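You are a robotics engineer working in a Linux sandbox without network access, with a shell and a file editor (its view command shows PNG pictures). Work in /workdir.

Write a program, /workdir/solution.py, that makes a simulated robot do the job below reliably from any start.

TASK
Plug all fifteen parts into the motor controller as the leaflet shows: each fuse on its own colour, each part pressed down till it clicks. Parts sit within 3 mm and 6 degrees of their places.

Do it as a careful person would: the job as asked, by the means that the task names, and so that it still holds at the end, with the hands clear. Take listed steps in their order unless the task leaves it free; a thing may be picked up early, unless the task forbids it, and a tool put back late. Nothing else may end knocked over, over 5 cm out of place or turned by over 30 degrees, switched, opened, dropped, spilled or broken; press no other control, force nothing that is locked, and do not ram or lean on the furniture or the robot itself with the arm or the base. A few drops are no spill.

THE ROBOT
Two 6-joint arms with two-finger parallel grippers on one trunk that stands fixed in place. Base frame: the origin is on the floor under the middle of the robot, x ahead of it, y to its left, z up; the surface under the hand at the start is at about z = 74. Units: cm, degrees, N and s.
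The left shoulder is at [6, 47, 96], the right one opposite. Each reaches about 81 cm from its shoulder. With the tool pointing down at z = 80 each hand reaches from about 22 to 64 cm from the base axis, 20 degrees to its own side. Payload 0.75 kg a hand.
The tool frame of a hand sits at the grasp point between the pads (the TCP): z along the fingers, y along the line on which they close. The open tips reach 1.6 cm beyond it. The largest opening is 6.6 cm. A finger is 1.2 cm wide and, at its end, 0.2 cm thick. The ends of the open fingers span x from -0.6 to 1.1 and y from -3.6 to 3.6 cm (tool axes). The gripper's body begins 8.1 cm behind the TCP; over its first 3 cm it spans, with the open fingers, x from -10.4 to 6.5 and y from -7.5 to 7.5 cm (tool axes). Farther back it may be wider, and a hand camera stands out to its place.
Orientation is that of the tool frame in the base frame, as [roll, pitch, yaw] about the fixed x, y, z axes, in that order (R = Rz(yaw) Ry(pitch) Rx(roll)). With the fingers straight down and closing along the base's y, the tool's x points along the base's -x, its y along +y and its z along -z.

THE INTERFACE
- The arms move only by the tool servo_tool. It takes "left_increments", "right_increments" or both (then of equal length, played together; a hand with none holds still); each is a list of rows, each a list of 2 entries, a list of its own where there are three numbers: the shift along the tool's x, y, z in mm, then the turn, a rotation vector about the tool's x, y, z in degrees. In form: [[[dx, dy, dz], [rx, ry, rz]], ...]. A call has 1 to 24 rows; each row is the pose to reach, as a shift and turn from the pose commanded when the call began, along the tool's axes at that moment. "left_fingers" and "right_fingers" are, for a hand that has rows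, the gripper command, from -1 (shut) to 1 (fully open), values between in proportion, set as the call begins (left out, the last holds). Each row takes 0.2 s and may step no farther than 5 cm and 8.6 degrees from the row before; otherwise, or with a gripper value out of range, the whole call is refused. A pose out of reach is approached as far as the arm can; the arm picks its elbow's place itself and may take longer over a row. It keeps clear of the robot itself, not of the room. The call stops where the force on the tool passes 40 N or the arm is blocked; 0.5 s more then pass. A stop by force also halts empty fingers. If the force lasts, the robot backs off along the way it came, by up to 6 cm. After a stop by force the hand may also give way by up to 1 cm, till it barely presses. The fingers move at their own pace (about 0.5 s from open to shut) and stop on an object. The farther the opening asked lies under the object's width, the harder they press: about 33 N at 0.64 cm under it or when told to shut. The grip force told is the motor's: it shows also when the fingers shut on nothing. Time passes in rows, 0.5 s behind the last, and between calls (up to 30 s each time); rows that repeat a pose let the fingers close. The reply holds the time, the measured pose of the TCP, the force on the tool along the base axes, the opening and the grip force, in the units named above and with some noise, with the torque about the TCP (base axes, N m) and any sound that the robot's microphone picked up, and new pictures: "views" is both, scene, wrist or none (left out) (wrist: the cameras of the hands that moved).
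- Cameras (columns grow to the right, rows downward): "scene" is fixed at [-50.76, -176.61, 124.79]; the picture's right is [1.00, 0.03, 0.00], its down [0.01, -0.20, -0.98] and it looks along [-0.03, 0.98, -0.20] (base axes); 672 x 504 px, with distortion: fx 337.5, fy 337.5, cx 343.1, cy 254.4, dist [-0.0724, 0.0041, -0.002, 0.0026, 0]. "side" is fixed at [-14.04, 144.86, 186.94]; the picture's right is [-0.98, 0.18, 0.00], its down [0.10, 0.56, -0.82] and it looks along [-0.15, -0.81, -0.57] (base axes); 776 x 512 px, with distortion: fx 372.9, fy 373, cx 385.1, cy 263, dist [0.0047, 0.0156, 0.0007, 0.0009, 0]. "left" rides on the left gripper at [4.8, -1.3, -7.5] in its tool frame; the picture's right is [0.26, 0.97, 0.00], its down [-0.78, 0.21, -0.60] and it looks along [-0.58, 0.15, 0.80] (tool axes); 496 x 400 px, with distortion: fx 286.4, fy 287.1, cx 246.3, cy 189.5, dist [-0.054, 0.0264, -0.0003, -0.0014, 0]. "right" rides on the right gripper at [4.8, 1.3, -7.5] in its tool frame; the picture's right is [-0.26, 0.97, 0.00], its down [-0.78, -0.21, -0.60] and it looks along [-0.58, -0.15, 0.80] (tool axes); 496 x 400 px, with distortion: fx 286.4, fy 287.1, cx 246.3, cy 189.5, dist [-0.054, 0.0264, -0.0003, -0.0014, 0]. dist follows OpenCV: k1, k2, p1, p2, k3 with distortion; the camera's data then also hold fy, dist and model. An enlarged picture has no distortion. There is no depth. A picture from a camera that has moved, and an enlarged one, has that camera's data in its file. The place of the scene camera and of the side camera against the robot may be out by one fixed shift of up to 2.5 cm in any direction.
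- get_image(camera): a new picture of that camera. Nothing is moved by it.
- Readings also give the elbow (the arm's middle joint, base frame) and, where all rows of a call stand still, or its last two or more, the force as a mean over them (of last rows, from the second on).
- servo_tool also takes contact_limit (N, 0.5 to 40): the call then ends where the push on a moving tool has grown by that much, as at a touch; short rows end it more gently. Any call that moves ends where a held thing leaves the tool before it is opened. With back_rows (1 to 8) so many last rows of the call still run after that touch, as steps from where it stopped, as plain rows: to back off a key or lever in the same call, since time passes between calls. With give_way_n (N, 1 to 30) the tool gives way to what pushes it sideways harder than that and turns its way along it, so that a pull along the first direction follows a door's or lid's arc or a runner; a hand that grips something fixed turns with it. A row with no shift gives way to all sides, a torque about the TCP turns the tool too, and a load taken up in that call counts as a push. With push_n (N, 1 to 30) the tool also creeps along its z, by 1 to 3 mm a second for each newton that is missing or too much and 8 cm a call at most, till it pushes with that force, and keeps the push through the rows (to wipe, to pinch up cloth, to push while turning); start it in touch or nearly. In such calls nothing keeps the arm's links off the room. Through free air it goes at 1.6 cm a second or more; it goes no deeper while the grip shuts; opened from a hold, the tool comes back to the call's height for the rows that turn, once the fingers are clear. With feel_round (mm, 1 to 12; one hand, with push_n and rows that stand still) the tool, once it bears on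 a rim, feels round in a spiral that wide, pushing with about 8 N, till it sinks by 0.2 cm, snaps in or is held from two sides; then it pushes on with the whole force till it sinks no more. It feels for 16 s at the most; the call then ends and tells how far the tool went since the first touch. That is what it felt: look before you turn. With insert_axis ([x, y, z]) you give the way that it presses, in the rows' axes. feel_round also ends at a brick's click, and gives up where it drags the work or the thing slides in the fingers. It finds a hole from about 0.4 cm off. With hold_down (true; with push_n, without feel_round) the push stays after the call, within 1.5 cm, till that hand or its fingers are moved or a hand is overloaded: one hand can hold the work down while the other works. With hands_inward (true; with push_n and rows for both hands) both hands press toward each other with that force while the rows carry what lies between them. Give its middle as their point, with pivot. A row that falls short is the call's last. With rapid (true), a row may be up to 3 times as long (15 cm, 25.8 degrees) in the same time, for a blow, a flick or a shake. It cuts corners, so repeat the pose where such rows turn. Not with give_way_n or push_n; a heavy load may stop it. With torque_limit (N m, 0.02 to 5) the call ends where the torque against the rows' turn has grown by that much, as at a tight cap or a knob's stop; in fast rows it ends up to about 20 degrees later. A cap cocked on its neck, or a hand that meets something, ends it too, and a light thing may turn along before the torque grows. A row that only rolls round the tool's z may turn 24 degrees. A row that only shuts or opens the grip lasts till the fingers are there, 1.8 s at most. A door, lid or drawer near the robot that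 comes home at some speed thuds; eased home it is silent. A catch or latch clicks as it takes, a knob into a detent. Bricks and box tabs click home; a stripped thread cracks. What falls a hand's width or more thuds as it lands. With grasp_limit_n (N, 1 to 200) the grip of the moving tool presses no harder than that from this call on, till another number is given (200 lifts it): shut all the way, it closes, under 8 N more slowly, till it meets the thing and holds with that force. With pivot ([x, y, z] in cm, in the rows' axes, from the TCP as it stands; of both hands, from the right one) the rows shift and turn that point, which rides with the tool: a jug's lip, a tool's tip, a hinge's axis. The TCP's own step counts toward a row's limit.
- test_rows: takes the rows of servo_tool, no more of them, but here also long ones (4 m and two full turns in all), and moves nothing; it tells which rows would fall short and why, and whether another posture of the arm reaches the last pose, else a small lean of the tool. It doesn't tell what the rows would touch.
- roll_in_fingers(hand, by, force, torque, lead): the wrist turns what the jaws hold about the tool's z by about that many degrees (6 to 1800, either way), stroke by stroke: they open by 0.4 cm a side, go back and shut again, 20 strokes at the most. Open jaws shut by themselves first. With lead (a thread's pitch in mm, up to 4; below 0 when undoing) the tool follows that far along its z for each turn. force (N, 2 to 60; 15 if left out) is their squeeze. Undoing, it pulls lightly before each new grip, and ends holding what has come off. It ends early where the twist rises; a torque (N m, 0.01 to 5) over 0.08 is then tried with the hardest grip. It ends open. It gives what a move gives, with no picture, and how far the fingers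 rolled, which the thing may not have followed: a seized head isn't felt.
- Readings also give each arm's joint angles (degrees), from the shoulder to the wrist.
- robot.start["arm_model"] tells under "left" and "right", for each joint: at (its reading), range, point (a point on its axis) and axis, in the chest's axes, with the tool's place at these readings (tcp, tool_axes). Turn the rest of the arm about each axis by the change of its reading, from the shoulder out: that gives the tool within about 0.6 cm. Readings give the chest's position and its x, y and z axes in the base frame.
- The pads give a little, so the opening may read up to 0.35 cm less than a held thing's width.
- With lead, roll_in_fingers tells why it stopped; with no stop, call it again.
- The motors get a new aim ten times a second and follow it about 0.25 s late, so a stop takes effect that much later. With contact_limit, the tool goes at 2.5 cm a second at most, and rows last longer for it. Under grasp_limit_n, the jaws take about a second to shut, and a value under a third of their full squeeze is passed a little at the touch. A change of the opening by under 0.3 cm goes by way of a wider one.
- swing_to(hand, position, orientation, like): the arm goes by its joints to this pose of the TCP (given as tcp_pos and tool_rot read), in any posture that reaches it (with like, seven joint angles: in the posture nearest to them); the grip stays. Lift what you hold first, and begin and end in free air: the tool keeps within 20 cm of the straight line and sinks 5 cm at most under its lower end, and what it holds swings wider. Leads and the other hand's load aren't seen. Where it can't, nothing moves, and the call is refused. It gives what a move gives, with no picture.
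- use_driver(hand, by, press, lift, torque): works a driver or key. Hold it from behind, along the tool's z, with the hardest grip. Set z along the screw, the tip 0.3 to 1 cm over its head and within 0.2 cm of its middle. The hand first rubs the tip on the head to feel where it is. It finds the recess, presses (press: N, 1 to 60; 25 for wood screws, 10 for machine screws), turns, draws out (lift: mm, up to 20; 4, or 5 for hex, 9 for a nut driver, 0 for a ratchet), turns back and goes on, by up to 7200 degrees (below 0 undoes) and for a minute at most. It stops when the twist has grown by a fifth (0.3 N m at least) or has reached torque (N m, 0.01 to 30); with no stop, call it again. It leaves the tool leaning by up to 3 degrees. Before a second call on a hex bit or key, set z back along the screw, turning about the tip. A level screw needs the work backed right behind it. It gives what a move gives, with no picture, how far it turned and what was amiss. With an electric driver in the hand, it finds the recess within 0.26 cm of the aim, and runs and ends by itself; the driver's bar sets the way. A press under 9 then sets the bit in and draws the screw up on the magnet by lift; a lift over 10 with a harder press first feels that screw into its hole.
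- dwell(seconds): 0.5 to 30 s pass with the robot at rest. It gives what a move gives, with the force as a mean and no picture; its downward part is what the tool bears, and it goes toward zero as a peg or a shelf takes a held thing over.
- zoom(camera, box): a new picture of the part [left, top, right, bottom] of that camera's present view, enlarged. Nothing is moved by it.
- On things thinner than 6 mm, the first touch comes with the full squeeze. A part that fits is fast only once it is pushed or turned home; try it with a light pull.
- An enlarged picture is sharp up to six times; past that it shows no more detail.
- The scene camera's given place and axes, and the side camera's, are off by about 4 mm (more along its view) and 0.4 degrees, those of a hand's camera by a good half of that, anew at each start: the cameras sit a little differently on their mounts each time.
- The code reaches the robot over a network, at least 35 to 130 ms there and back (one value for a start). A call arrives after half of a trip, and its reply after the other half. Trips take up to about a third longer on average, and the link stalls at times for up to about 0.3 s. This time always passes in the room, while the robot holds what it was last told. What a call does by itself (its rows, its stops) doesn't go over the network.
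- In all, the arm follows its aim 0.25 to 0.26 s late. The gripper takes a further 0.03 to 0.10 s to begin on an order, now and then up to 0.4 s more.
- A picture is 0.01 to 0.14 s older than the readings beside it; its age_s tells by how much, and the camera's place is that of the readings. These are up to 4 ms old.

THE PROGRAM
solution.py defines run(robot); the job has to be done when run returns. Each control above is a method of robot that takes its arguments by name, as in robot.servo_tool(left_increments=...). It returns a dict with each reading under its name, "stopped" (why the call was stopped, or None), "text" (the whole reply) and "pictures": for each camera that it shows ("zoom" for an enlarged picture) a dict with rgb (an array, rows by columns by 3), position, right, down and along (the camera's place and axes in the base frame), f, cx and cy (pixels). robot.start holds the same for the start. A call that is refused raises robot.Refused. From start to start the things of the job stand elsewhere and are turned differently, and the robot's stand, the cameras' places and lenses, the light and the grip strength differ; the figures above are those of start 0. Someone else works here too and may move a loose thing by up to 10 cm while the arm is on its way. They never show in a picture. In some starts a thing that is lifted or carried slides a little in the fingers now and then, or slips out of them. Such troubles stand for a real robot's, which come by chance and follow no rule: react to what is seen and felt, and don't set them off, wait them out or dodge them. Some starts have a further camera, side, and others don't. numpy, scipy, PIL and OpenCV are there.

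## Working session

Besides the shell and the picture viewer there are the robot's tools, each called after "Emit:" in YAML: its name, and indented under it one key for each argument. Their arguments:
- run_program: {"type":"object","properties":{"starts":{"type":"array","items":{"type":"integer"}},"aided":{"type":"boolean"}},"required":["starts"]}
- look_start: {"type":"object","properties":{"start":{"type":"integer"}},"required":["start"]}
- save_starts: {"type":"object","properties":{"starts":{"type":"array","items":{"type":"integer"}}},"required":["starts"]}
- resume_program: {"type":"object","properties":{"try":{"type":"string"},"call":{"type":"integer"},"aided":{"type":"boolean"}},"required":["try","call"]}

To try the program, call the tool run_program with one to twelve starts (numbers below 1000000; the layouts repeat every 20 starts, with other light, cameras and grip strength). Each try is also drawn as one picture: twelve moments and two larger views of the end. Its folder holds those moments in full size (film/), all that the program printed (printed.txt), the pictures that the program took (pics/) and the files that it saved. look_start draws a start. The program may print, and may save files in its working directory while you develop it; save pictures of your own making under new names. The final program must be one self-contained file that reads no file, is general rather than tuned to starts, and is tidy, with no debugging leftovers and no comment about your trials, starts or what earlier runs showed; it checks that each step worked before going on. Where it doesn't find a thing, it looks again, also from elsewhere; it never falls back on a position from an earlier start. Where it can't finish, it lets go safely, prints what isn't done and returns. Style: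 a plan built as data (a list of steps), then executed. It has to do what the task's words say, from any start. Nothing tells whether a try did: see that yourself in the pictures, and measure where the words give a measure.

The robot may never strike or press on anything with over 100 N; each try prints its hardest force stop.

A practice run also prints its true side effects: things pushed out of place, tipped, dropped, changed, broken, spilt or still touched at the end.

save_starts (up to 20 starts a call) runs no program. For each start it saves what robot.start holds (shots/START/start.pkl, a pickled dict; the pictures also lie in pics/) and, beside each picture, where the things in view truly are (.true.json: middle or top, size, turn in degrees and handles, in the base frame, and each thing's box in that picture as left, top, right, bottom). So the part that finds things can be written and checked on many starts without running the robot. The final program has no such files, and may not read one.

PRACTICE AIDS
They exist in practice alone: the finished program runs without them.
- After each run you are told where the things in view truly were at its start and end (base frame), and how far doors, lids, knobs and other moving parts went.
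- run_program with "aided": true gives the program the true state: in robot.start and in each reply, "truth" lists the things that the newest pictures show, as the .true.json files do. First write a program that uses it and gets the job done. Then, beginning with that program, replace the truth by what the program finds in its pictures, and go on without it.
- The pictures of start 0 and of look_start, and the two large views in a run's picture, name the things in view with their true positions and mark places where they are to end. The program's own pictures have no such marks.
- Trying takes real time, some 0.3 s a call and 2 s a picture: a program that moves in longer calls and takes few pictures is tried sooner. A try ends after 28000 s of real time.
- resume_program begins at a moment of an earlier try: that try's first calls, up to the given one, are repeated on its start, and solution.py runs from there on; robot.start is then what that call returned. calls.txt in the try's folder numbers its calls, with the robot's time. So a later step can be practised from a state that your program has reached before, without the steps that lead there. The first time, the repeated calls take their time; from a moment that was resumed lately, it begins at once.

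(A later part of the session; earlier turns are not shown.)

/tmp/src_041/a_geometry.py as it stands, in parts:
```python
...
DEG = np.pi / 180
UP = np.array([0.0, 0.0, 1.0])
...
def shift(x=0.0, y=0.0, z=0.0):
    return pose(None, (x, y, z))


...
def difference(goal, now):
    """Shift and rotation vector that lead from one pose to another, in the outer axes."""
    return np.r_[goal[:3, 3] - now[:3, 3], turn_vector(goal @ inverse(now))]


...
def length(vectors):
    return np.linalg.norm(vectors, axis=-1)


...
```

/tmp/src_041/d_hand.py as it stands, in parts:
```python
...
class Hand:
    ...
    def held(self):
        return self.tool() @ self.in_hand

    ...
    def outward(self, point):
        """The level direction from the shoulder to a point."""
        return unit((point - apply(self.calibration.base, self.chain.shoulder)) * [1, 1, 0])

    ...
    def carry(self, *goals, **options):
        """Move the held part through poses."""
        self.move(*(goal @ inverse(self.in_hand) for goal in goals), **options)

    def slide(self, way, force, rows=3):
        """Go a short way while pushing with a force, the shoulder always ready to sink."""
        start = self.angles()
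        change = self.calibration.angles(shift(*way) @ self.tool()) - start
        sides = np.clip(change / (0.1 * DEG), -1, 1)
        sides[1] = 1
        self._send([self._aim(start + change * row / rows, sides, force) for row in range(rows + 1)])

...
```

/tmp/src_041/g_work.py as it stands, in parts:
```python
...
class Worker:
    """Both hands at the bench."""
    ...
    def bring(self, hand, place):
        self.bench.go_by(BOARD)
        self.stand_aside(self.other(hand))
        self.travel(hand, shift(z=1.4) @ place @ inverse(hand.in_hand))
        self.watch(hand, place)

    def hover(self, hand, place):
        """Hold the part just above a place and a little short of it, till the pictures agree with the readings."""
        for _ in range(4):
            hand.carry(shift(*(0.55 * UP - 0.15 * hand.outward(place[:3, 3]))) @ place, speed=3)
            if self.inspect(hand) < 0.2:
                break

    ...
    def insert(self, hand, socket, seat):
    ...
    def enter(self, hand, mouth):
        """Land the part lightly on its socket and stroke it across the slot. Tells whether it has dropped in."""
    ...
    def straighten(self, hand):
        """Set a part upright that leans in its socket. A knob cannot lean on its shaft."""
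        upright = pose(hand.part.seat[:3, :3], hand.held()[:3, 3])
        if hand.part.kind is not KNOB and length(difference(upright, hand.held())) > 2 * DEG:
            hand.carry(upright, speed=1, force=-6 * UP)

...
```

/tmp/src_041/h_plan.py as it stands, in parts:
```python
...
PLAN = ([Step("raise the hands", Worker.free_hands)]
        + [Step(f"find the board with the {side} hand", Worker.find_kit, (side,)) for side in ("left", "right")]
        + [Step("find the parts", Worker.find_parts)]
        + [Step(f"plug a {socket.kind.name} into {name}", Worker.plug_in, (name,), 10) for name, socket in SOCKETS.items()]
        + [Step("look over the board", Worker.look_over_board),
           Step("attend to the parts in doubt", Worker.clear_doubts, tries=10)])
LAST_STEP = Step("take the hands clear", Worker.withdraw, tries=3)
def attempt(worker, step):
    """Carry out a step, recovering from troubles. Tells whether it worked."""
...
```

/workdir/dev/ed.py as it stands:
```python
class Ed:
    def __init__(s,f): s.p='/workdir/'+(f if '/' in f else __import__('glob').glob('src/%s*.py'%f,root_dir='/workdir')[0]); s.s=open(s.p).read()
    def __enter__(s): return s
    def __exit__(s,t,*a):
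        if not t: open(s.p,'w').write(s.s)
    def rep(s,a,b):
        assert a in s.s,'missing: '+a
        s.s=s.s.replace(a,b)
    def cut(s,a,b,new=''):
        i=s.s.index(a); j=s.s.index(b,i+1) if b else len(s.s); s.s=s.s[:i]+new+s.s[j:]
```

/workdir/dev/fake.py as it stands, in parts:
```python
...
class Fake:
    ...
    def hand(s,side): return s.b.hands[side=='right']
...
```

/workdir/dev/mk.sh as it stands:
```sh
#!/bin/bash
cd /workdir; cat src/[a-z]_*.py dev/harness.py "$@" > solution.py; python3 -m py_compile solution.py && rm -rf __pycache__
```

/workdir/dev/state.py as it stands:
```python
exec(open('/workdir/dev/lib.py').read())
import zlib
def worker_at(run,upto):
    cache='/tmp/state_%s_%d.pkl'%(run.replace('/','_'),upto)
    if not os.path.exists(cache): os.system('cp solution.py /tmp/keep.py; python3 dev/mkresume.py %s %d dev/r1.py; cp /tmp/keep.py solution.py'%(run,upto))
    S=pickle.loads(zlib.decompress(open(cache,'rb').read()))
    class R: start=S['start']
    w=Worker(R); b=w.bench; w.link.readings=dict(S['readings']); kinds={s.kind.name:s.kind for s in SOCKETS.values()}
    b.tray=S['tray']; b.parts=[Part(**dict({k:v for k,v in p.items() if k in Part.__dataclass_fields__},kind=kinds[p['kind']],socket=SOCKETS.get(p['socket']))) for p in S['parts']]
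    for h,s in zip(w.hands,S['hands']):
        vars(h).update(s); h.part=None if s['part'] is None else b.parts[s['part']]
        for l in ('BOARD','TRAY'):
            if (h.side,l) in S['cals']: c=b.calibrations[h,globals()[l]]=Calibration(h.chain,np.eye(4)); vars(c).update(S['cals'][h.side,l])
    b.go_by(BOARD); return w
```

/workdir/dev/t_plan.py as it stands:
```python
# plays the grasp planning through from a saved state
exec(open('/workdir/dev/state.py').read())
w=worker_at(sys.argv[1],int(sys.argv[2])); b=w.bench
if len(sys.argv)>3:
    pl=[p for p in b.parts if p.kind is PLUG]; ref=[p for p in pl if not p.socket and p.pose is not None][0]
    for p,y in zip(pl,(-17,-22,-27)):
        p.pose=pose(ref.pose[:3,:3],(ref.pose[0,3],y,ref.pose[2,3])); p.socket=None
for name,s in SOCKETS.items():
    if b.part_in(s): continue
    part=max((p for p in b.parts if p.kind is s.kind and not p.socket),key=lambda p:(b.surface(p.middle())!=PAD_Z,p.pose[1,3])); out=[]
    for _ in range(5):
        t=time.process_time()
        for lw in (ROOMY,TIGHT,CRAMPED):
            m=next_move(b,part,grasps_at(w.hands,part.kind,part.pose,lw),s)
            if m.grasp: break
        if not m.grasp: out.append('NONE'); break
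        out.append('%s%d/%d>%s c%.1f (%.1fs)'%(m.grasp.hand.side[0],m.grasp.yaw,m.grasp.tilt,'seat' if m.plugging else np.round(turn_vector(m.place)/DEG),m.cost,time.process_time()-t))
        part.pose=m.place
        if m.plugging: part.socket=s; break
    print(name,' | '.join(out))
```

```bash
cd /workdir && cat > /tmp/p7.py <<'EOF'
import sys; sys.path.insert(0,'/workdir/dev')
from ed import Ed
with Ed('b') as e:
    e.rep('bands=[(0, 1.6)], floor=0.3,','bands=[(0, 1.6)], floor=0.5,')
with Ed('d') as e:
    e.rep('''        return sum(max(excess, 0) ** 2 for excess in ((shoulder - 54) / 6, (60 - elbow) / 11, (30 - wrist) / 10))''',
'''        excesses = (shoulder - 54) / 6, shoulder - 64, (60 - elbow) / 11, (30 - wrist) / 10
        return sum(max(excess, 0) ** 2 for excess in excesses)''')
with Ed('g') as e:
    e.rep('''        mouth = shift(z=part.kind.depth) @ seat
        self.bring(hand, mouth)
        for _ in range(5):
            self.hover(hand, mouth)
''','''        aim = mouth = shift(z=part.kind.depth) @ seat
        self.bring(hand, mouth)
        for _ in range(5):
            self.hover(hand, aim)
''')
    e.rep('''    def insert(self, hand, socket, seat):
''','''    def insert(self, hand, socket, seat):
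        """Land the part on its socket and press it home. Each new try allows for how the last one missed."""
''')
    e.rep('''            if self.enter(hand, mouth):
''','''            hand.carry(shift(*(-0.1 * UP - 0.06 * hand.outward(aim[:3, 3]))) @ aim, speed=1.5)
            aim = shift(*(difference(mouth, hand.held())[:2] / 2)) @ aim
            if self.enter(hand, mouth):
''')
    e.rep('''        """Land the part lightly on its socket and stroke it across the slot. Tells whether it has dropped in."""
        hand.carry(shift(*(-0.1 * UP - 0.06 * hand.outward(mouth[:3, 3]))) @ mouth, speed=1.5)
''','''        """Stroke the part lightly across the slot of its socket. Tells whether it has dropped in."""
''')
    e.rep('''        for _ in range(5):
            hand.slide(stroke''','''        for strokes in range(5):
            hand.slide(stroke''')
    e.rep('''(off + 0.06) * along, 1.5 * along, 3''','''(off + 0.06) * along, (1.5 + 6 * off * strokes) * along, 3''')
    e.rep('''            elif length(way[:2]) > 0.25 or length(way[3:]) > 10 * DEG:
                return
''','''            if length(way[:2]) > 0.25 or length(way[3:]) > 10 * DEG:
                return
            if length(way[3:]) > 3.5 * DEG:
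                self.straighten(hand)
''')
EOF
python3 /tmp/p7.py; cat > dev/e14.py <<'EOF'
def experiment(robot):
    w=Worker(robot)
    for s in PLAN[:4]+[s for s in PLAN if s.arguments and s.arguments[0] in ('MOTOR 3','PROCESSOR','DISPLAY','SPEED','TORQUE')]+[LAST_STEP]: attempt(w,s)
EOF
dev/mk.sh dev/e14.py;  export OMP_NUM_THREADS=1; (python3 dev/t_plan.py 039/41 95 r > /tmp/o1 2>&1 &  python3 dev/t_plan.py 039/43 100 r > /tmp/o2 2>&1; wait); cat /tmp/o1 /tmp/o2 | grep "MOTOR\|RELAY 1\|DRIVER 3\|SPEED" | sed 's/ ([0-9.]*s)//g' | tr '\n' ';'
```

```text
MOTOR 3 r0/30>[0. 0. 0.] c22.5 | r30/50>seat c13.9;MOTOR 2 r0/25>[ 0.  0. 30.] c16.2 | l-30/45>seat c8.2;MOTOR 1 r0/25>[0. 0. 0.] c12.6 | l0/45>seat c4.5;RELAY 1 l0/30>[0. 0. 0.] c18.5 | r0/55>seat c9.6;DRIVER 3 l0/55>seat c24.7;SPEED l315/40>seat c2.9;MOTOR 3 r0/30>[ 0.  0. 30.] c18.4 | l-30/45>seat c10.1;MOTOR 2 r0/25>[ 0.  0. 30.] c14.2 | l-30/40>seat c6.1;MOTOR 1 r0/25>[0. 0. 0.] c10.0 | l0/40>seat c2.0;RELAY 1 l180/25>[ 0.  0. 90.] c14.8 | r0/45>seat c6.6;DRIVER 3 l0/45>seat c6.8;SPEED l315/35>seat c1.7;
```

Emit:
run_program:
  starts: [41,49,55,57,61]
  aided: true

```text
start 41: the program ran to its end; ended at 197 s after 150 calls; force stops 0; side effects: ctl processor is still touched; picture: runs/042_start41/film.png
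truly, at the start (base frame, cm): processor module middle [49.0, -24.3, 76.1], turned -90.0 degrees; display module middle [63.0, 24.5, 76.2], turned -90.0 degrees; terminal plug middle [63.0, -17.3, 76.5], turned -90.0 degrees; terminal plug middle [63.0, -22.6, 76.5], turned -90.0 degrees; terminal plug middle [63.0, -27.9, 76.5], turned -90.0 degrees; plug-in relay middle [49.0, 25.0, 77.3], turned -90.0 degrees; plug-in relay middle [49.0, 17.5, 77.3], turned -90.0 degrees; red fuse middle [56.0, -22.6, 76.2], turned -90.0 degrees; blue fuse middle [56.0, -27.9, 76.2], turned -90.0 degrees; yellow fuse middle [56.0, -17.3, 76.2], turned -90.0 degrees; encoder knob middle [63.0, 17.0, 76.8], turned -90.0 degrees; encoder knob middle [49.0, -17.3, 76.8], turned -90.0 degrees; cup carrier middle [52.5, 59.5, 76.9], turned -90.0 degrees; cup practice board middle [56.0, 61.0, 75.5], turned -90.0 degrees; black patch lead middle [44.8, -44.3, 74.3]; controller main board middle [55.0, -0.5, 76.7], turned -90.0 degrees
truly, at the end (base frame, cm): processor module middle [50.0, 7.8, 77.9], turned -91.0 degrees; display module middle [63.0, 24.5, 76.2], turned -90.0 degrees; driver module middle [56.0, 21.6, 76.4], turned -90.0 degrees; driver module middle [56.0, 16.3, 76.4], turned -90.0 degrees; terminal plug middle [60.6, 0.3, 77.8], turned -91.0 degrees; terminal plug middle [63.0, -22.6, 76.5], turned -90.0 degrees; terminal plug middle [63.0, -27.9, 76.5], turned -90.0 degrees; plug-in relay middle [49.0, 25.0, 77.3], turned -90.0 degrees; plug-in relay middle [49.0, 17.5, 77.3], turned -90.0 degrees; red fuse middle [56.0, -22.6, 76.2], turned -90.0 degrees; blue fuse middle [56.0, -27.9, 76.2], turned -90.0 degrees; yellow fuse middle [56.0, -17.3, 76.2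], turned -90.0 degrees; encoder knob middle [63.0, 17.0, 76.8], turned -90.0 degrees; encoder knob middle [49.0, -17.3, 76.8], turned -90.0 degrees; controller main board middle [55.0, -0.5, 76.7], turned -90.0 degrees; controller kit board middle [56.0, -0.5, 75.0], turned -90.0 degrees
 File "solution.py", line 1838, in press_home
    self.straighten(hand)
    ~~~~~~~~~~~~~~~^^^^^^
  File "solution.py", line 1861, in straighten
    upright = pose(hand.part.seat[:3, :3], hand.held()[:3, 3])
                   ~~~~~~~~~~~~~~^^^^^^^^
TypeError: 'NoneType' object is not subscriptable

calls 151 real 322 cpu 28 clicks 1

start 49: the program ran to its end; ended at 353 s after 286 calls; force stops 0; side effects: none; picture: runs/042_start49/film.png
truly, at the start (base frame, cm): processor module middle [49.0, -24.3, 76.1], turned -90.0 degrees; display module middle [63.0, 24.5, 76.2], turned -90.0 degrees; driver module middle [56.0, 26.9, 76.4], turned -90.0 degrees; driver module middle [56.0, 21.6, 76.4], turned -90.0 degrees; driver module middle [56.0, 16.3, 76.4], turned -90.0 degrees; terminal plug middle [63.0, -17.3, 76.5], turned -90.0 degrees; terminal plug middle [63.0, -22.6, 76.5], turned -90.0 degrees; terminal plug middle [63.0, -27.9, 76.5], turned -90.0 degrees; plug-in relay middle [49.0, 25.0, 77.3], turned -90.0 degrees; plug-in relay middle [49.0, 17.5, 77.3], turned -90.0 degrees; red fuse middle [56.0, -22.6, 76.2], turned -90.0 degrees; blue fuse middle [56.0, -27.9, 76.2], turned -90.0 degrees; yellow fuse middle [56.0, -17.3, 76.2], turned -90.0 degrees; encoder knob middle [63.0, 17.0, 76.8], turned -90.0 degrees; encoder knob middle [49.0, -17.3, 76.8], turned -90.0 degrees; cup carrier middle [52.5, 59.5, 76.9], turned -90.0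 degrees
truly, at the end (base frame, cm): processor module middle [49.8, 7.9, 77.5], turned -92.0 degrees; display module middle [49.6, 0.5, 77.5], turned -91.0 degrees; driver module middle [56.0, 26.9, 76.4], turned -90.0 degrees; driver module middle [56.0, 21.6, 76.4], turned -90.0 degrees; driver module middle [56.0, 16.3, 76.4], turned -90.0 degrees; terminal plug middle [60.2, 0.2, 77.8], turned -91.0 degrees; terminal plug middle [63.0, -22.6, 76.5], turned -90.0 degrees; terminal plug middle [63.0, -27.9, 76.5], turned -90.0 degrees; plug-in relay middle [49.0, 25.0, 77.3], turned -90.0 degrees; plug-in relay middle [49.0, 17.5, 77.3], turned -90.0 degrees; red fuse middle [56.0, -22.6, 76.2], turned -90.0 degrees; blue fuse middle [56.0, -27.9, 76.2], turned -90.0 degrees; yellow fuse middle [56.0, -17.3, 76.2], turned -90.0 degrees; encoder knob middle [49.5, -5.4, 78.1], turned -90.0 degrees; encoder knob middle [49.4, -10.2, 78.1], turned -92.0 degrees; small black lid middle [46.8, 35.4, 75.8], turned -90.0 degrees
calls 287 real 615 cpu 54 clicks 5

start 55: the program ran to its end; ended at 214 s after 158 calls; force stops 0; side effects: ctl processor is still touched; picture: runs/042_start55/film.png
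truly, at the start (base frame, cm): processor module middle [49.0, -24.3, 76.1], turned -90.0 degrees; display module middle [63.0, 24.5, 76.2], turned -90.0 degrees; driver module middle [56.0, 26.9, 76.4], turned -90.0 degrees; driver module middle [56.0, 21.6, 76.4], turned -90.0 degrees; driver module middle [56.0, 16.3, 76.4], turned -90.0 degrees; terminal plug middle [63.0, -17.3, 76.5], turned -90.0 degrees; terminal plug middle [63.0, -22.6, 76.5], turned -90.0 degrees; terminal plug middle [63.0, -27.9, 76.5], turned -90.0 degrees; plug-in relay middle [49.0, 25.0, 77.3], turned -90.0 degrees; plug-in relay middle [49.0, 17.5, 77.3], turned -90.0 degrees; red fuse middle [56.0, -22.6, 76.2], turned -90.0 degrees; blue fuse middle [56.0, -27.9, 76.2], turned -90.0 degrees; yellow fuse middle [56.0, -17.3, 76.2], turned -90.0 degrees; encoder knob middle [63.0, 17.0, 76.8], turned -90.0 degrees; encoder knob middle [49.0, -17.3, 76.8], turned -90.0 degrees; controller main board middle [55.0, -0.5, 76.7], turned -90.0 degrees
truly, at the end (base frame, cm): processor module middle [49.9, 7.7, 77.8], turned -90.0 degrees; display module middle [63.0, 24.5, 76.2], turned -90.0 degrees; driver module middle [56.0, 26.9, 76.4], turned -90.0 degrees; driver module middle [56.0, 21.6, 76.4], turned -90.0 degrees; driver module middle [56.0, 16.3, 76.4], turned -90.0 degrees; terminal plug middle [60.6, 0.4, 77.8], turned -89.0 degrees; plug-in relay middle [49.0, 25.0, 77.3], turned -90.0 degrees; plug-in relay middle [49.0, 17.5, 77.3], turned -90.0 degrees; encoder knob middle [63.0, 17.0, 76.8], turned -90.0 degrees; controller main board middle [55.0, -0.5, 76.7], turned -90.0 degrees; controller kit board middle [56.0, -0.5, 75.0], turned -90.0 degrees; small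 black lid middle [46.8, 35.4, 75.8], turned -90.0 degrees; small black lid middle [58.5, 35.6, 75.8], turned -90.0 degrees; controller leaflet middle [83.2, -0.5, 87.3], turned -90.0 degrees; small black lid middle [47.5, 44.7, 75.8], turned -90.0 degrees; small black lid middle [59.0, 45.0, 75.8], turned -90.0 degrees
 File "solution.py", line 1838, in press_home
    self.straighten(hand)
    ~~~~~~~~~~~~~~~^^^^^^
  File "solution.py", line 1861, in straighten
    upright = pose(hand.part.seat[:3, :3], hand.held()[:3, 3])
                   ~~~~~~~~~~~~~~^^^^^^^^
TypeError: 'NoneType' object is not subscriptable

calls 159 real 348 cpu 28 clicks 1

start 57: the program ran to its end; ended at 381 s after 247 calls; force stops 0; side effects: ctl processor is still touched; picture: runs/042_start57/film.png
truly, at the start (base frame, cm): processor module middle [49.0, -24.3, 76.1], turned -90.0 degrees; display module middle [63.0, 24.5, 76.2], turned -90.0 degrees; terminal plug middle [63.0, -17.3, 76.5], turned -90.0 degrees; terminal plug middle [63.0, -22.6, 76.5], turned -90.0 degrees; terminal plug middle [63.0, -27.9, 76.5], turned -90.0 degrees; plug-in relay middle [49.0, 25.0, 77.3], turned -90.0 degrees; plug-in relay middle [49.0, 17.5, 77.3], turned -90.0 degrees; red fuse middle [56.0, -22.6, 76.2], turned -90.0 degrees; blue fuse middle [56.0, -27.9, 76.2], turned -90.0 degrees; yellow fuse middle [56.0, -17.3, 76.2], turned -90.0 degrees; encoder knob middle [49.0, -17.3, 76.8], turned -90.0 degrees; cup carrier middle [52.5, 59.5, 76.9], turned -90.0 degrees; cup practice board middle [56.0, 61.0, 75.5], turned -90.0 degrees; carrier handle middle [66.5, 59.5, 81.1], turned -90.0 degrees; controller main board middle [55.0, -0.5, 76.7], turned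 -90.0 degrees; controller kit board middle [56.0, -0.5, 75.0], turned -90.0 degrees
truly, at the end (base frame, cm): processor module middle [50.0, 7.7, 77.8], turned -90.0 degrees; display module middle [63.0, 24.5, 76.2], turned -90.0 degrees; driver module middle [56.0, 16.3, 76.4], turned -90.0 degrees; terminal plug middle [60.5, 0.3, 77.8], turned 90.0 degrees; terminal plug middle [63.0, -22.6, 76.5], turned -90.0 degrees; terminal plug middle [63.0, -27.9, 76.5], turned -90.0 degrees; plug-in relay middle [49.0, 25.0, 77.3], turned -90.0 degrees; plug-in relay middle [49.0, 17.5, 77.3], turned -90.0 degrees; encoder knob middle [63.0, 17.0, 76.8], turned -90.0 degrees; encoder knob middle [49.0, -17.3, 76.8], turned -90.0 degrees; controller main board middle [55.0, -0.5, 76.7], turned -90.0 degrees; controller kit board middle [56.0, -0.5, 75.0], turned -90.0 degrees; small black lid middle [46.8, 35.4, 75.8], turned -90.0 degrees; small black lid middle [58.5, 35.6, 75.8], turned -90.0 degrees; controller leaflet middle [83.2, -0.5, 87.3], turned -90.0 degrees; black patch plug middle [54.9, -39.8, 74.6], turned -90.0 degrees
 File "solution.py", line 1838, in press_home
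    self.straighten(hand)
    ~~~~~~~~~~~~~~~^^^^^^
  File "solution.py", line 1861, in straighten
    upright = pose(hand.part.seat[:3, :3], hand.held()[:3, 3])
                   ~~~~~~~~~~~~~~^^^^^^^^
TypeError: 'NoneType' object is not subscriptable

calls 248 real 552 cpu 74 clicks 1

start 61: the program ran to its end; ended at 342 s after 279 calls; force stops 0; side effects: none; picture: runs/042_start61/film.png
truly, at the start (base frame, cm): processor module middle [49.0, -24.3, 76.1], turned -90.0 degrees; display module middle [63.0, 24.5, 76.2], turned -90.0 degrees; driver module middle [56.0, 26.9, 76.4], turned -90.0 degrees; driver module middle [56.0, 21.6, 76.4], turned -90.0 degrees; driver module middle [56.0, 16.3, 76.4], turned -90.0 degrees; terminal plug middle [63.0, -17.3, 76.5], turned -90.0 degrees; terminal plug middle [63.0, -22.6, 76.5], turned -90.0 degrees; terminal plug middle [63.0, -27.9, 76.5], turned -90.0 degrees; plug-in relay middle [49.0, 25.0, 77.3], turned -90.0 degrees; plug-in relay middle [49.0, 17.5, 77.3], turned -90.0 degrees; red fuse middle [56.0, -22.6, 76.2], turned -90.0 degrees; blue fuse middle [56.0, -27.9, 76.2], turned -90.0 degrees; yellow fuse middle [56.0, -17.3, 76.2], turned -90.0 degrees; encoder knob middle [63.0, 17.0, 76.8], turned -90.0 degrees; encoder knob middle [49.0, -17.3, 76.8], turned -90.0 degrees; black patch lead middle [44.8, -44.3, 74.3]
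truly, at the end (base frame, cm): processor module middle [49.8, 7.8, 77.5], turned -91.0 degrees; display module middle [49.8, 0.3, 77.5], turned -89.0 degrees; driver module middle [56.0, 26.9, 76.4], turned -90.0 degrees; driver module middle [56.0, 21.6, 76.4], turned -90.0 degrees; driver module middle [56.0, 16.3, 76.4], turned -90.0 degrees; terminal plug middle [63.0, -22.6, 76.5], turned -90.0 degrees; terminal plug middle [63.0, -27.9, 76.5], turned -90.0 degrees; plug-in relay middle [49.0, 25.0, 77.3], turned -90.0 degrees; plug-in relay middle [49.0, 17.5, 77.3], turned -90.0 degrees; blue fuse middle [56.0, -27.9, 76.2], turned -90.0 degrees; yellow fuse middle [56.0, -17.3, 76.2], turned -90.0 degrees; encoder knob middle [49.7, -5.5, 78.1], turned -90.0 degrees; encoder knob middle [49.7, -10.3, 78.1], turned -91.0 degrees; small black lid middle [46.8, 35.4, 75.8], turned -90.0 degrees; black patch plug middle [54.9, -39.8, 74.6], turned -90.0 degrees; black patch lead middle [44.8, -44.3, 74.3]
calls 280 real 615 cpu 57 clicks 5
```

```bash
cd /workdir && wc -l src/*.py && cat src/g_work.py
```

```text
  153 src/a_geometry.py
  191 src/b_kit.py
  281 src/c_vision.py
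  328 src/d_hand.py
  327 src/e_world.py
  187 src/f_grasps.py
  491 src/g_work.py
   45 src/h_plan.py
 2003 total


# ---------------------------------------------------------------------------
# Skills
# ---------------------------------------------------------------------------

TRAVEL_Z = 5.0
CLOSE, WIDE = 10.5, 25.0
FAINTLY_SEEN, SEEN, CLEARLY_SEEN = -0.2, 0.03, 0.12
SEARCH_PLACES = (2, 24), (2, 8), (-12, 24), (-12, 8), (-24, 8)
LIGHT_TOUCH = 2.5
TUGS = (0.5, 4), (0.3, 5), (0.1, 7), (0.5, 5), (0.1, 9), (0.3, 9), (0.1, 11)
PRESSES = 10, 17, 21, 25, 28, 31
GRIPPED = spread((0.2, 0.1, 0.2), 0.5)
SLIPPED = spread((0.3, 0.1, 0.3), (6, 10, 5))
SLIP_TURNS = ((0, 0), (0, 10), (0, -10), (7, 0), (-7, 0), (0, 22), (0, -22),
              (8, 12), (-8, 12), (8, -12), (-8, -12), (0, 38), (0, -38))


def slips(hand):
    """Where a held part may be, the likeliest first, and how far to search from there.

    It may have slid a little, stayed put while the fingers slid along it, or turned between them.
    """
    for guess in (hand.held(), hand.last_seen, hand.part.seat):
        if guess is not None and length(difference(guess, hand.held())[:3]) < 1.5:
            yield guess, (12, 6, 3)
    pivot = pose(hand.tool()[:3, :3], apply(hand.held(), hand.part.kind.middle))
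    for roll, lean in SLIP_TURNS:
        yield pivot @ turn("x", roll) @ turn("y", lean) @ inverse(pivot) @ hand.held(), (50, 12, 6, 3)


class Worker:
    """Both hands at the bench."""

    def __init__(self, robot):
        self.link = Link(robot)
        self.hands = [Hand(self.link, side) for side in ("left", "right")]
        self.bench = Bench(self.hands)
        self.tries_with_grasp, self.troubled, self.doubts = 0, False, []

    def other(self, hand):
        return self.hands[hand is self.hands[0]]

    def holder(self):
        return next((hand for hand in self.hands if hand.part), None)

    # Moving about

    def lifted(self, hand, tool):
        """A pose raised until the hand and what it holds pass over everything."""
        points = hand_points(FULL_OPENING)[0]
        if hand.part:
            points = np.vstack([points, apply(hand.in_hand, hand.part.kind.shape.points)])
        return hand.within_reach(shift(z=max(0, TRAVEL_Z - apply(tool, points)[:, 2].min())) @ tool)

    def travel(self, hand, goal, opening=None):
        """Go up, across and down to a pose."""
        start = hand.tool()
        legs = [(self.lifted(hand, start), 10), (self.lifted(hand, goal), 18), (goal, 7)]
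        legs = [leg for leg, (before, _) in zip(legs, [(start, 0)] + legs) if length(difference(leg[0], before)) > 0.01]
        hand.move(*(leg[0] for leg in legs), speed=[leg[1] for leg in legs], opening=opening)

    def stand_aside(self, hand):
        goal = self.bench.tray @ shift(-12, hand.sign * 26, 10) @ pointing(-hand.sign * 45, 20)
        if length(difference(goal, hand.tool())) > 2:
            self.travel(hand, goal)

    # Looking

    def register(self, hand, view):
        """Find from a view where the hand is. If it does not fit, the camera's whole picture is tried first."""
        if not self.bench.register(hand, view):
            hand.calibration.loosen(0.5)
            if not self.bench.register(hand, hand.picture(), 90):
                raise Trouble(f"the {hand.side} camera does not see the kit where it was")
            self.bench.register(hand, view, 12)
        return view

    def look(self, hand, at=None, span=WIDE):
        return self.register(hand, hand.picture(at, span))

    def survey(self, at, span):
        """Two views of a place from different sides, by the hand on whose side it lies."""
        hand, views = self.hands[int(at[1] < 0)], []
        self.bench.go_by_nearest(at)
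        self.stand_aside(self.other(hand))
        x, y, _ = hand.outward(at)
        for distance, aside, highest in ((31, 25, 55), (27, -15, 42)):
            goals = [hand.viewpoint(at, distance, np.arctan2(y, x) / DEG + hand.sign * aside, elevation)
                     for elevation in range(highest, 20, -4)]
            self.travel(hand, hand.easiest(goals), FULL_OPENING)
            view = self.look(hand, at, max(span, WIDE))
            if span < WIDE:
                view = hand.picture(at, span)
                view.foreground = self.bench.fingers()
            views.append(view)
        return views

    def free_hands(self):
        for hand in self.hands:
            hand.move(shift(38, hand.sign * 30, 100) @ DOWN, opening=FULL_OPENING)
            hand.synchronise()

    def find_kit(self, side):
        """Find the main board with one hand's camera, and learn from it how that arm truly moves."""
        hand = self.hands[side == "right"]
        hand.calibration = Calibration(hand.chain, np.eye(4))
        for x, y, z in ((43, 4, 100), (40, 0, 100), (46, 10, 100), (34, -4, 100), (36, 14, 106)):
            hand.move(shift(x, hand.sign * y, z) @ pointing(-hand.sign * 15, 12))
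            view = hand.picture()
            find_mount(hand, view)
            if first_calibration(hand, view):
                break
        else:
            raise Trouble("the main board is not to be seen")
        self.bench.register(hand, view, 12)
        for y, distance, azimuth, elevation in ((6, 27, 0, 50), (3, 21, 50, 32), (8, 19, 0, 30)):
            hand.move(hand.viewpoint([0, hand.sign * y, 0], distance, -hand.sign * azimuth, elevation))
            if not self.bench.register(hand, hand.picture(), 24):
                self.look(hand)
        self.stand_aside(hand)

    def find_parts(self):
        """Look over both pads, and then wherever else it takes."""
        for x, y, *_ in PADS[::-1]:
            views = self.survey(apply(self.bench.tray, [x - 1, y, 0]), WIDE + 2)
            for kind in self.bench.missing():
                sighting = self.bench.find(kind, views)
                if sighting.merit > CLEARLY_SEEN:
                    self.bench.parts.append(Part(kind, sighting.pose))
        self.search_for_missing()

    def search_for_missing(self):
        for kind in self.bench.missing():
            self.search(kind)

    def search(self, kind):
        """Look for a part, first where it was last, then all over the kit and round it."""
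        places = [apply(self.bench.tray, [x, side * y, 0]) for x, y in SEARCH_PLACES for side in (-1, 1)]
        last = self.bench.last_places.get(kind)
        if last is not None:
            places = [last] + sorted(places, key=lambda place: length(place - last))
        for place in places:
            sighting = self.bench.find(kind, self.survey(place, WIDE), anyhow=True)
            if sighting.merit > FAINTLY_SEEN:
                sighting = self.bench.find(kind, self.survey(apply(sighting.pose, kind.middle), CLOSE), anyhow=True)
                if sighting.merit > CLEARLY_SEEN:
                    return self.bench.add_stray(kind, sighting.pose)
        raise Trouble(f"a {kind.name} is nowhere to be seen")

    def locate(self, part, views):
        """Fit a standing part's pose anew. Tells whether it shows."""
        guesses = [(part.pose, 14), (part.pose, 40)] + [(part.seat, 6)] * bool(part.socket)
        sighting = max((self.bench.sight(part.kind, guess, views, spread(0.3, 4), part, reaches=(reach, 10, 4))
                        for guess, reach in guesses), key=lambda each: each.merit)
        if sighting.merit > SEEN:
            part.pose = sighting.pose
        return sighting.merit > SEEN

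    def review(self, socket):
        """Have a close look at what is in a socket already. If it has come out, it is sought anew."""
        part = self.bench.part_in(socket)
        if part and not self.locate(part, self.survey(part.middle(), CLOSE)):
            part.clicked = False
            self.bench.forget(part)

    def look_over_board(self):
        """Note the sockets whose parts do not look home."""
        self.doubts = []
        for y in (6, -6):
            views = self.survey(np.array([0.0, y, 0]), WIDE)
            for part in [part for part in self.bench.parts if part.socket.y * y > 0]:
                sighting = self.bench.sight(part.kind, part.pose, views, spread(0.1, 1), part)
                if sighting.merit < SEEN or length(difference(sighting.pose, part.seat)[:3]) > SEATED_WITHIN:
                    self.doubts.append(part.socket.name)

    def inspect(self, hand):
        """Find with both cameras how the part sits in the hand. Gives how far its foot was from where it was thought."""
        kind, watcher = hand.part.kind, self.other(hand)
        if not hand.holds():
            raise Trouble(f"the {kind.name} has left the fingers")
        before = hand.held()
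        at = apply(before, [0, 0, 0.3])
        views = [each.picture(at, CLOSE) for each in (hand, watcher)]
        for each, view in zip((hand, watcher), views):
            each.calibration.loosen(0.03)
            self.register(each, view)
        axes = hand.tool()[:3, :3]
        best = self.bench.sight(kind, hand.held(), views, GRIPPED, axes=axes, reaches=(12, 6, 3))
        for guess, reaches in slips(hand):
            sighting = self.bench.sight(kind, guess, views, SLIPPED, axes=axes, reaches=reaches)
            if sighting.merit > best.merit + 0.03:
                best = sighting
            if best.edges > 0.57:
                break
        if best.edges < 0.4:
            raise Trouble(f"the {kind.name} sits wrongly in the fingers")
        hand.last_seen = unspun(kind, best.pose, before)
        hand.in_hand = inverse(hand.tool()) @ hand.last_seen
        return length(difference(best.pose, before)[:3])

    # Handling

    def grip(self, grasp, part):
        """Come down on a part by sight, and take hold of it."""
        hand, kind = grasp.hand, part.kind
        ground = self.bench.surface(part.middle())
        freedom = IN_FOAM if part.pose[2, 3] < ground - 0.4 else ON_SURFACE
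        self.bench.go_by_nearest(part.middle())
        self.stand_aside(self.other(hand))
        self.travel(hand, shift(z=2.5) @ part.pose @ grasp.tool, grasp.width + grasp.leeway.room)
        for span, least_merit, height in ((WIDE, SEEN, 0.8), (14.5, FAINTLY_SEEN, 0)):
            view = self.look(hand, part.middle(), span)
            sighting = self.bench.sight(kind, part.pose, [view], freedom, part, reaches=(30, 10, 4))
            if sighting.merit < least_merit and sighting.edges < 0.5:
                self.bench.forget(part)
                raise Trouble(f"the {kind.name} is not where it was")
            part.pose = sighting.pose
            goal = part.pose @ grasp.tool
            hand.move(shift(z=height) @ goal, speed=4)
        for _ in range(2):
            if np.all(np.abs(difference(goal, hand.tool())[:3]) < [0.2, 0.15, 0.2]):
                break
            hand.move(goal, speed=3)
        if not hand.squeeze() or abs(hand.reading("opening") - grasp.width) > 0.35:
            self.bench.forget(part)
            raise Trouble(f"the fingers did not take the {kind.name}")
        in_hand = inverse(hand.tool()) @ part.pose
        across = apply(in_hand, grasp.points)[:, 1]
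        hand.in_hand = shift(y=-(across.min() + across.max()) / 2) @ in_hand
        hand.part, hand.band, hand.last_seen = part, grasp.band, part.pose
        part.pose, self.tries_with_grasp = None, 0

    def pull_up(self, hand, height):
        """Draw the part up in short tugs: a soft arm whose aim runs far ahead pulls askew, and the pins bind."""
        part, goal = hand.part, hand.tool()[2, 3] + height
        for each in self.hands:
            each.calibration.loosen(0.05)
        with suppress(Trouble):
            for lead, force in TUGS:
                hand.move(hand.within_reach(shift(z=lead) @ hand.tool()), speed=3 * lead, force=force * UP)
                if hand.tool()[2, 3] > goal:
                    return
        self.let_go(hand)
        self.bench.forget(part)
        raise Trouble(f"the {part.kind.name} did not come up")

    def watch(self, hand, place):
        """Set the other hand's camera on a place at which this hand holds its part."""
        watcher = self.other(hand)
        goals = [watcher.viewpoint(apply(place, UP / 2), 25 + back, -watcher.sign * 68, 28 - back / 2) for back in range(9)]
        self.travel(watcher, watcher.easiest(goals), FULL_OPENING)
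        self.look(watcher, place[:3, 3])
        self.inspect(hand)

    def bring(self, hand, place):
        self.bench.go_by(BOARD)
        self.stand_aside(self.other(hand))
        self.travel(hand, shift(z=1.4) @ place @ inverse(hand.in_hand))
        self.watch(hand, place)

    def hover(self, hand, place):
        """Hold the part just above a place and a little short of it, till the pictures agree with the readings."""
        for _ in range(4):
            hand.carry(shift(*(0.55 * UP - 0.15 * hand.outward(place[:3, 3]))) @ place, speed=3)
            if self.inspect(hand) < 0.2:
                break

    def let_go(self, hand):
        """Take the load off the part, ease the grip, open and rise."""
        part = hand.part
        hand.press([1, 1])
        hand.press([1], grasp_limit_n=1)
        part.pose, hand.part, hand.in_hand = hand.held(), None, None
        hand.press([1, 1], opening=hand.reading("opening") + (ROOM_AT_SOCKET if part.socket else FINGER_ROOM))
        hand.move(shift(z=2.5) @ hand.tool(), speed=5)
        part.clicked &= self.link.latch != "out"

    def release(self, hand):
        """Let go of the part and see how it stands. If it seems to lean in its socket, see it from more sides."""
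        part = hand.part
        self.let_go(hand)
        for each in self.hands:
            each.calibration.loosen(0.05)
        views = [self.look(each, part.middle(), CLOSE) for each in self.hands]
        if not self.locate(part, views):
            self.bench.forget(part)
            raise Trouble(f"the {part.kind.name} did not stay as it was put")
        if part.clicked and not part.sits():
            self.locate(part, views + self.survey(part.middle(), CLOSE))

    def set_down(self, hand, place):
        self.bring(hand, place)
        self.hover(hand, place)
        hand.carry(shift(z=-0.15) @ place, speed=1.5)
        hand.slide(np.zeros(3), -LIGHT_TOUCH * UP, 1)
        self.release(hand)

    def lay_down(self, hand):
        """Put the part beside the board just as it is held, and have it sought anew."""
        part = hand.part
        attitude = pose((pointing(-hand.sign * 30, 25) @ hand.in_hand)[:3, :3])
        place = self.bench.resting(part.kind, self.bench.free_spot(part), attitude)
        self.bench.go_by(BOARD)
        self.stand_aside(self.other(hand))
        self.travel(hand, place @ inverse(hand.in_hand))
        self.let_go(hand)
        self.bench.forget(part)

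    def insert(self, hand, socket, seat):
        """Land the part on its socket and press it home. Each new try allows for how the last one missed."""
        part = hand.part
        aim = mouth = shift(z=part.kind.depth) @ seat
        self.bring(hand, mouth)
        for _ in range(5):
            self.hover(hand, aim)
            if not (Hold(hand).is_square() and hand.reaches(seat @ inverse(hand.in_hand))):
                raise Trouble(f"the {part.kind.name} has turned in the fingers")
            hand.carry(shift(*(-0.1 * UP - 0.06 * hand.outward(aim[:3, 3]))) @ aim, speed=1.5)
            aim = shift(*(difference(mouth, hand.held())[:2] / 2)) @ aim
            if self.enter(hand, mouth):
                self.press_home(hand, socket, seat)
            if part.socket:
                return self.release(hand)
            hand.press([0])
            self.pull_up(hand, mouth[2, 3] + 0.2 - hand.held()[2, 3])
        raise Trouble(f"the {part.kind.name} does not go into {socket.name}")

    def enter(self, hand, mouth):
        """Stroke the part lightly across the slot of its socket. Tells whether it has dropped in."""
        if length(difference(mouth, hand.held())[:2]) > 0.28:
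            return False
        stroke, push, rows = np.zeros(3), np.zeros(3), 1
        for strokes in range(5):
            hand.slide(stroke, push - LIGHT_TOUCH * UP, rows)
            self.inspect(hand)
            way = difference(mouth, hand.held())[:3]
            off, sunk = length(way[:2]), way[2]
            if sunk > 0.25 or off > 0.32:
                return off < 0.2
            if sunk > 0.08 and off < 0.1:
                break
            along = unit(way * [1, 1, 0])
            stroke, push, rows = (off + 0.06) * along, (1.5 + 6 * off * strokes) * along, 3
        return off < 0.12

    def press_home(self, hand, socket, seat):
        """Press harder and harder while the part stays straight, till it clicks.

        Each press ends eased off, since nothing is heard between two calls.
        """
        part, times_down, self.link.latch = hand.part, 0, None
        for force in PRESSES:
            try:
                hand.press([force] * 4 + [0.6 * force])
            finally:
                if self.link.latch == "in":
                    part.socket, part.seat, part.clicked = socket, seat, True
            if part.clicked:
                hand.press([min(force, 21)] * 2 + [10])
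                self.inspect(hand)
                return self.straighten(hand)
            self.inspect(hand)
            way = difference(hand.held(), seat)
            if way[2] < 0.45 and length(way[:2]) < 0.2:
                part.socket, part.seat = socket, seat
            if length(way[:2]) > 0.25 or length(way[3:]) > 10 * DEG:
                return
            if length(way[3:]) > 3.5 * DEG:
                self.straighten(hand)
            times_down += way[2] < 0.13
            if times_down > 1 and force > 25:
                break
        if part.socket and way[2] < 0.2:
            self.try_by_pull(hand)

    def try_by_pull(self, hand):
        """The part looks home, but no click was heard: see whether its socket holds it against a light pull."""
        part = hand.part
        hand.press([0])
        hand.move(shift(z=0.3) @ hand.tool(), speed=1, force=3 * UP)
        self.inspect(hand)
        part.clicked = difference(hand.held(), part.seat)[2] < 0.2
        if part.clicked:
            return hand.press([20, 20, 10])
        part.socket = None
        self.pull_up(hand, part.kind.depth)
        self.lay_down(hand)
        raise Trouble(f"the {part.kind.name} did not hold")

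    def straighten(self, hand):
        """Set a part upright that leans in its socket. A knob cannot lean on its shaft."""
        upright = pose(hand.part.seat[:3, :3], hand.held()[:3, 3])
        if hand.part.kind is not KNOB and length(difference(upright, hand.held())) > 2 * DEG:
            hand.carry(upright, speed=1, force=-6 * UP)

    def settle(self, part):
        """Take a new grip on a part that sticks in its socket, set it upright and press it down."""
        for leeway in (ROOMY, TIGHT):
            options = grasps_at(self.hands, part.kind, part.pose, leeway)
            grasp = best_move(self.bench, part, part.pose, options, part.seat, True).grasp
            if grasp:
                break
        else:
            raise Trouble(f"there is no way to get at the {part.kind.name}")
        hand = grasp.hand
        self.grip(grasp, part)
        part.settlings += 1
        self.watch(hand, part.seat)
        self.straighten(hand)
        if part.clicked:
            hand.press([16] * 3)
        else:
            self.press_home(hand, part.socket, part.seat)
        self.release(hand)

    def pick(self, socket):
        """Take up a part for a socket, one that lies about before one that is packed. Gives where it goes next."""
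        part = max((part for part in self.bench.parts if part.kind is socket.kind and not part.socket),
                   key=lambda part: (self.bench.surface(part.middle()) != PAD_Z, part.pose[1, 3]))
        for leeway in (ROOMY, TIGHT, CRAMPED):
            move = next_move(self.bench, part, grasps_at(self.hands, part.kind, part.pose, leeway), socket)
            if move.grasp:
                self.grip(move.grasp, part)
                self.pull_up(move.grasp.hand, 0.85)
                return move
        self.bench.forget(part)
        raise Trouble(f"there is no way to take the {part.kind.name}")

    def plug_in(self, name):
        socket = SOCKETS[name]
        self.review(socket)
        for _ in range(7):
            self.search_for_missing()
            hand, part = self.holder(), self.bench.part_in(socket)
            if part:
                if part.clicked and part.sits():
                    return
                self.settle(part)
                continue
            if hand:
                self.tries_with_grasp += 1
                options = [(0, Hold(hand))] if self.tries_with_grasp < 4 else []
                move = next_move(self.bench, hand.part, options, socket, self.tries_with_grasp < 2)
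            else:
                move = self.pick(socket)
            if move.plugging:
                self.insert(move.grasp.hand, socket, move.place)
            elif move.grasp:
                self.set_down(move.grasp.hand, move.place)
            else:
                self.lay_down(hand)
        raise Trouble(f"no part sits right in {name} yet")

    def recover(self):
        """After a trouble: get both hands into free air, the upper one first, and see where the board is."""
        for hand in sorted(self.hands, key=lambda each: -each.tool()[2, 3]):
            if hand.part and not hand.holds():
                hand.part.pose = hand.held()
                self.bench.forget(hand.part)
                hand.part = hand.in_hand = None
            if hand.part and hand.part.socket:
                self.let_go(hand)
            elif hand.part:
                self.pull_up(hand, 1.2)
            else:
                hand.press([-2, -2], opening=hand.reading("opening") + 1)
            above = self.lifted(hand, hand.tool())
            hand.move(above, hand.within_reach(shift(0, 5 * hand.sign, 3) @ above), speed=6)
        for hand in self.hands:
            hand.synchronise()
        if self.bench.landmark:
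            hand = self.other(self.holder())
            self.bench.go_by(BOARD)
            self.stand_aside(self.other(hand))
            self.travel(hand, hand.viewpoint(self.bench.tray[:3, 3], 38, -hand.sign * 35, 45), FULL_OPENING)
            self.bench.follow_board(hand.picture())

    def clear_doubts(self):
        while self.doubts:
            self.plug_in(self.doubts[0])
            self.doubts.pop(0)

    def withdraw(self):
        """Put down what is still held, and take both hands clear."""
        if self.holder():
            self.lay_down(self.holder())
        if self.bench.landmark:
            for hand in self.hands:
                self.stand_aside(hand)
```

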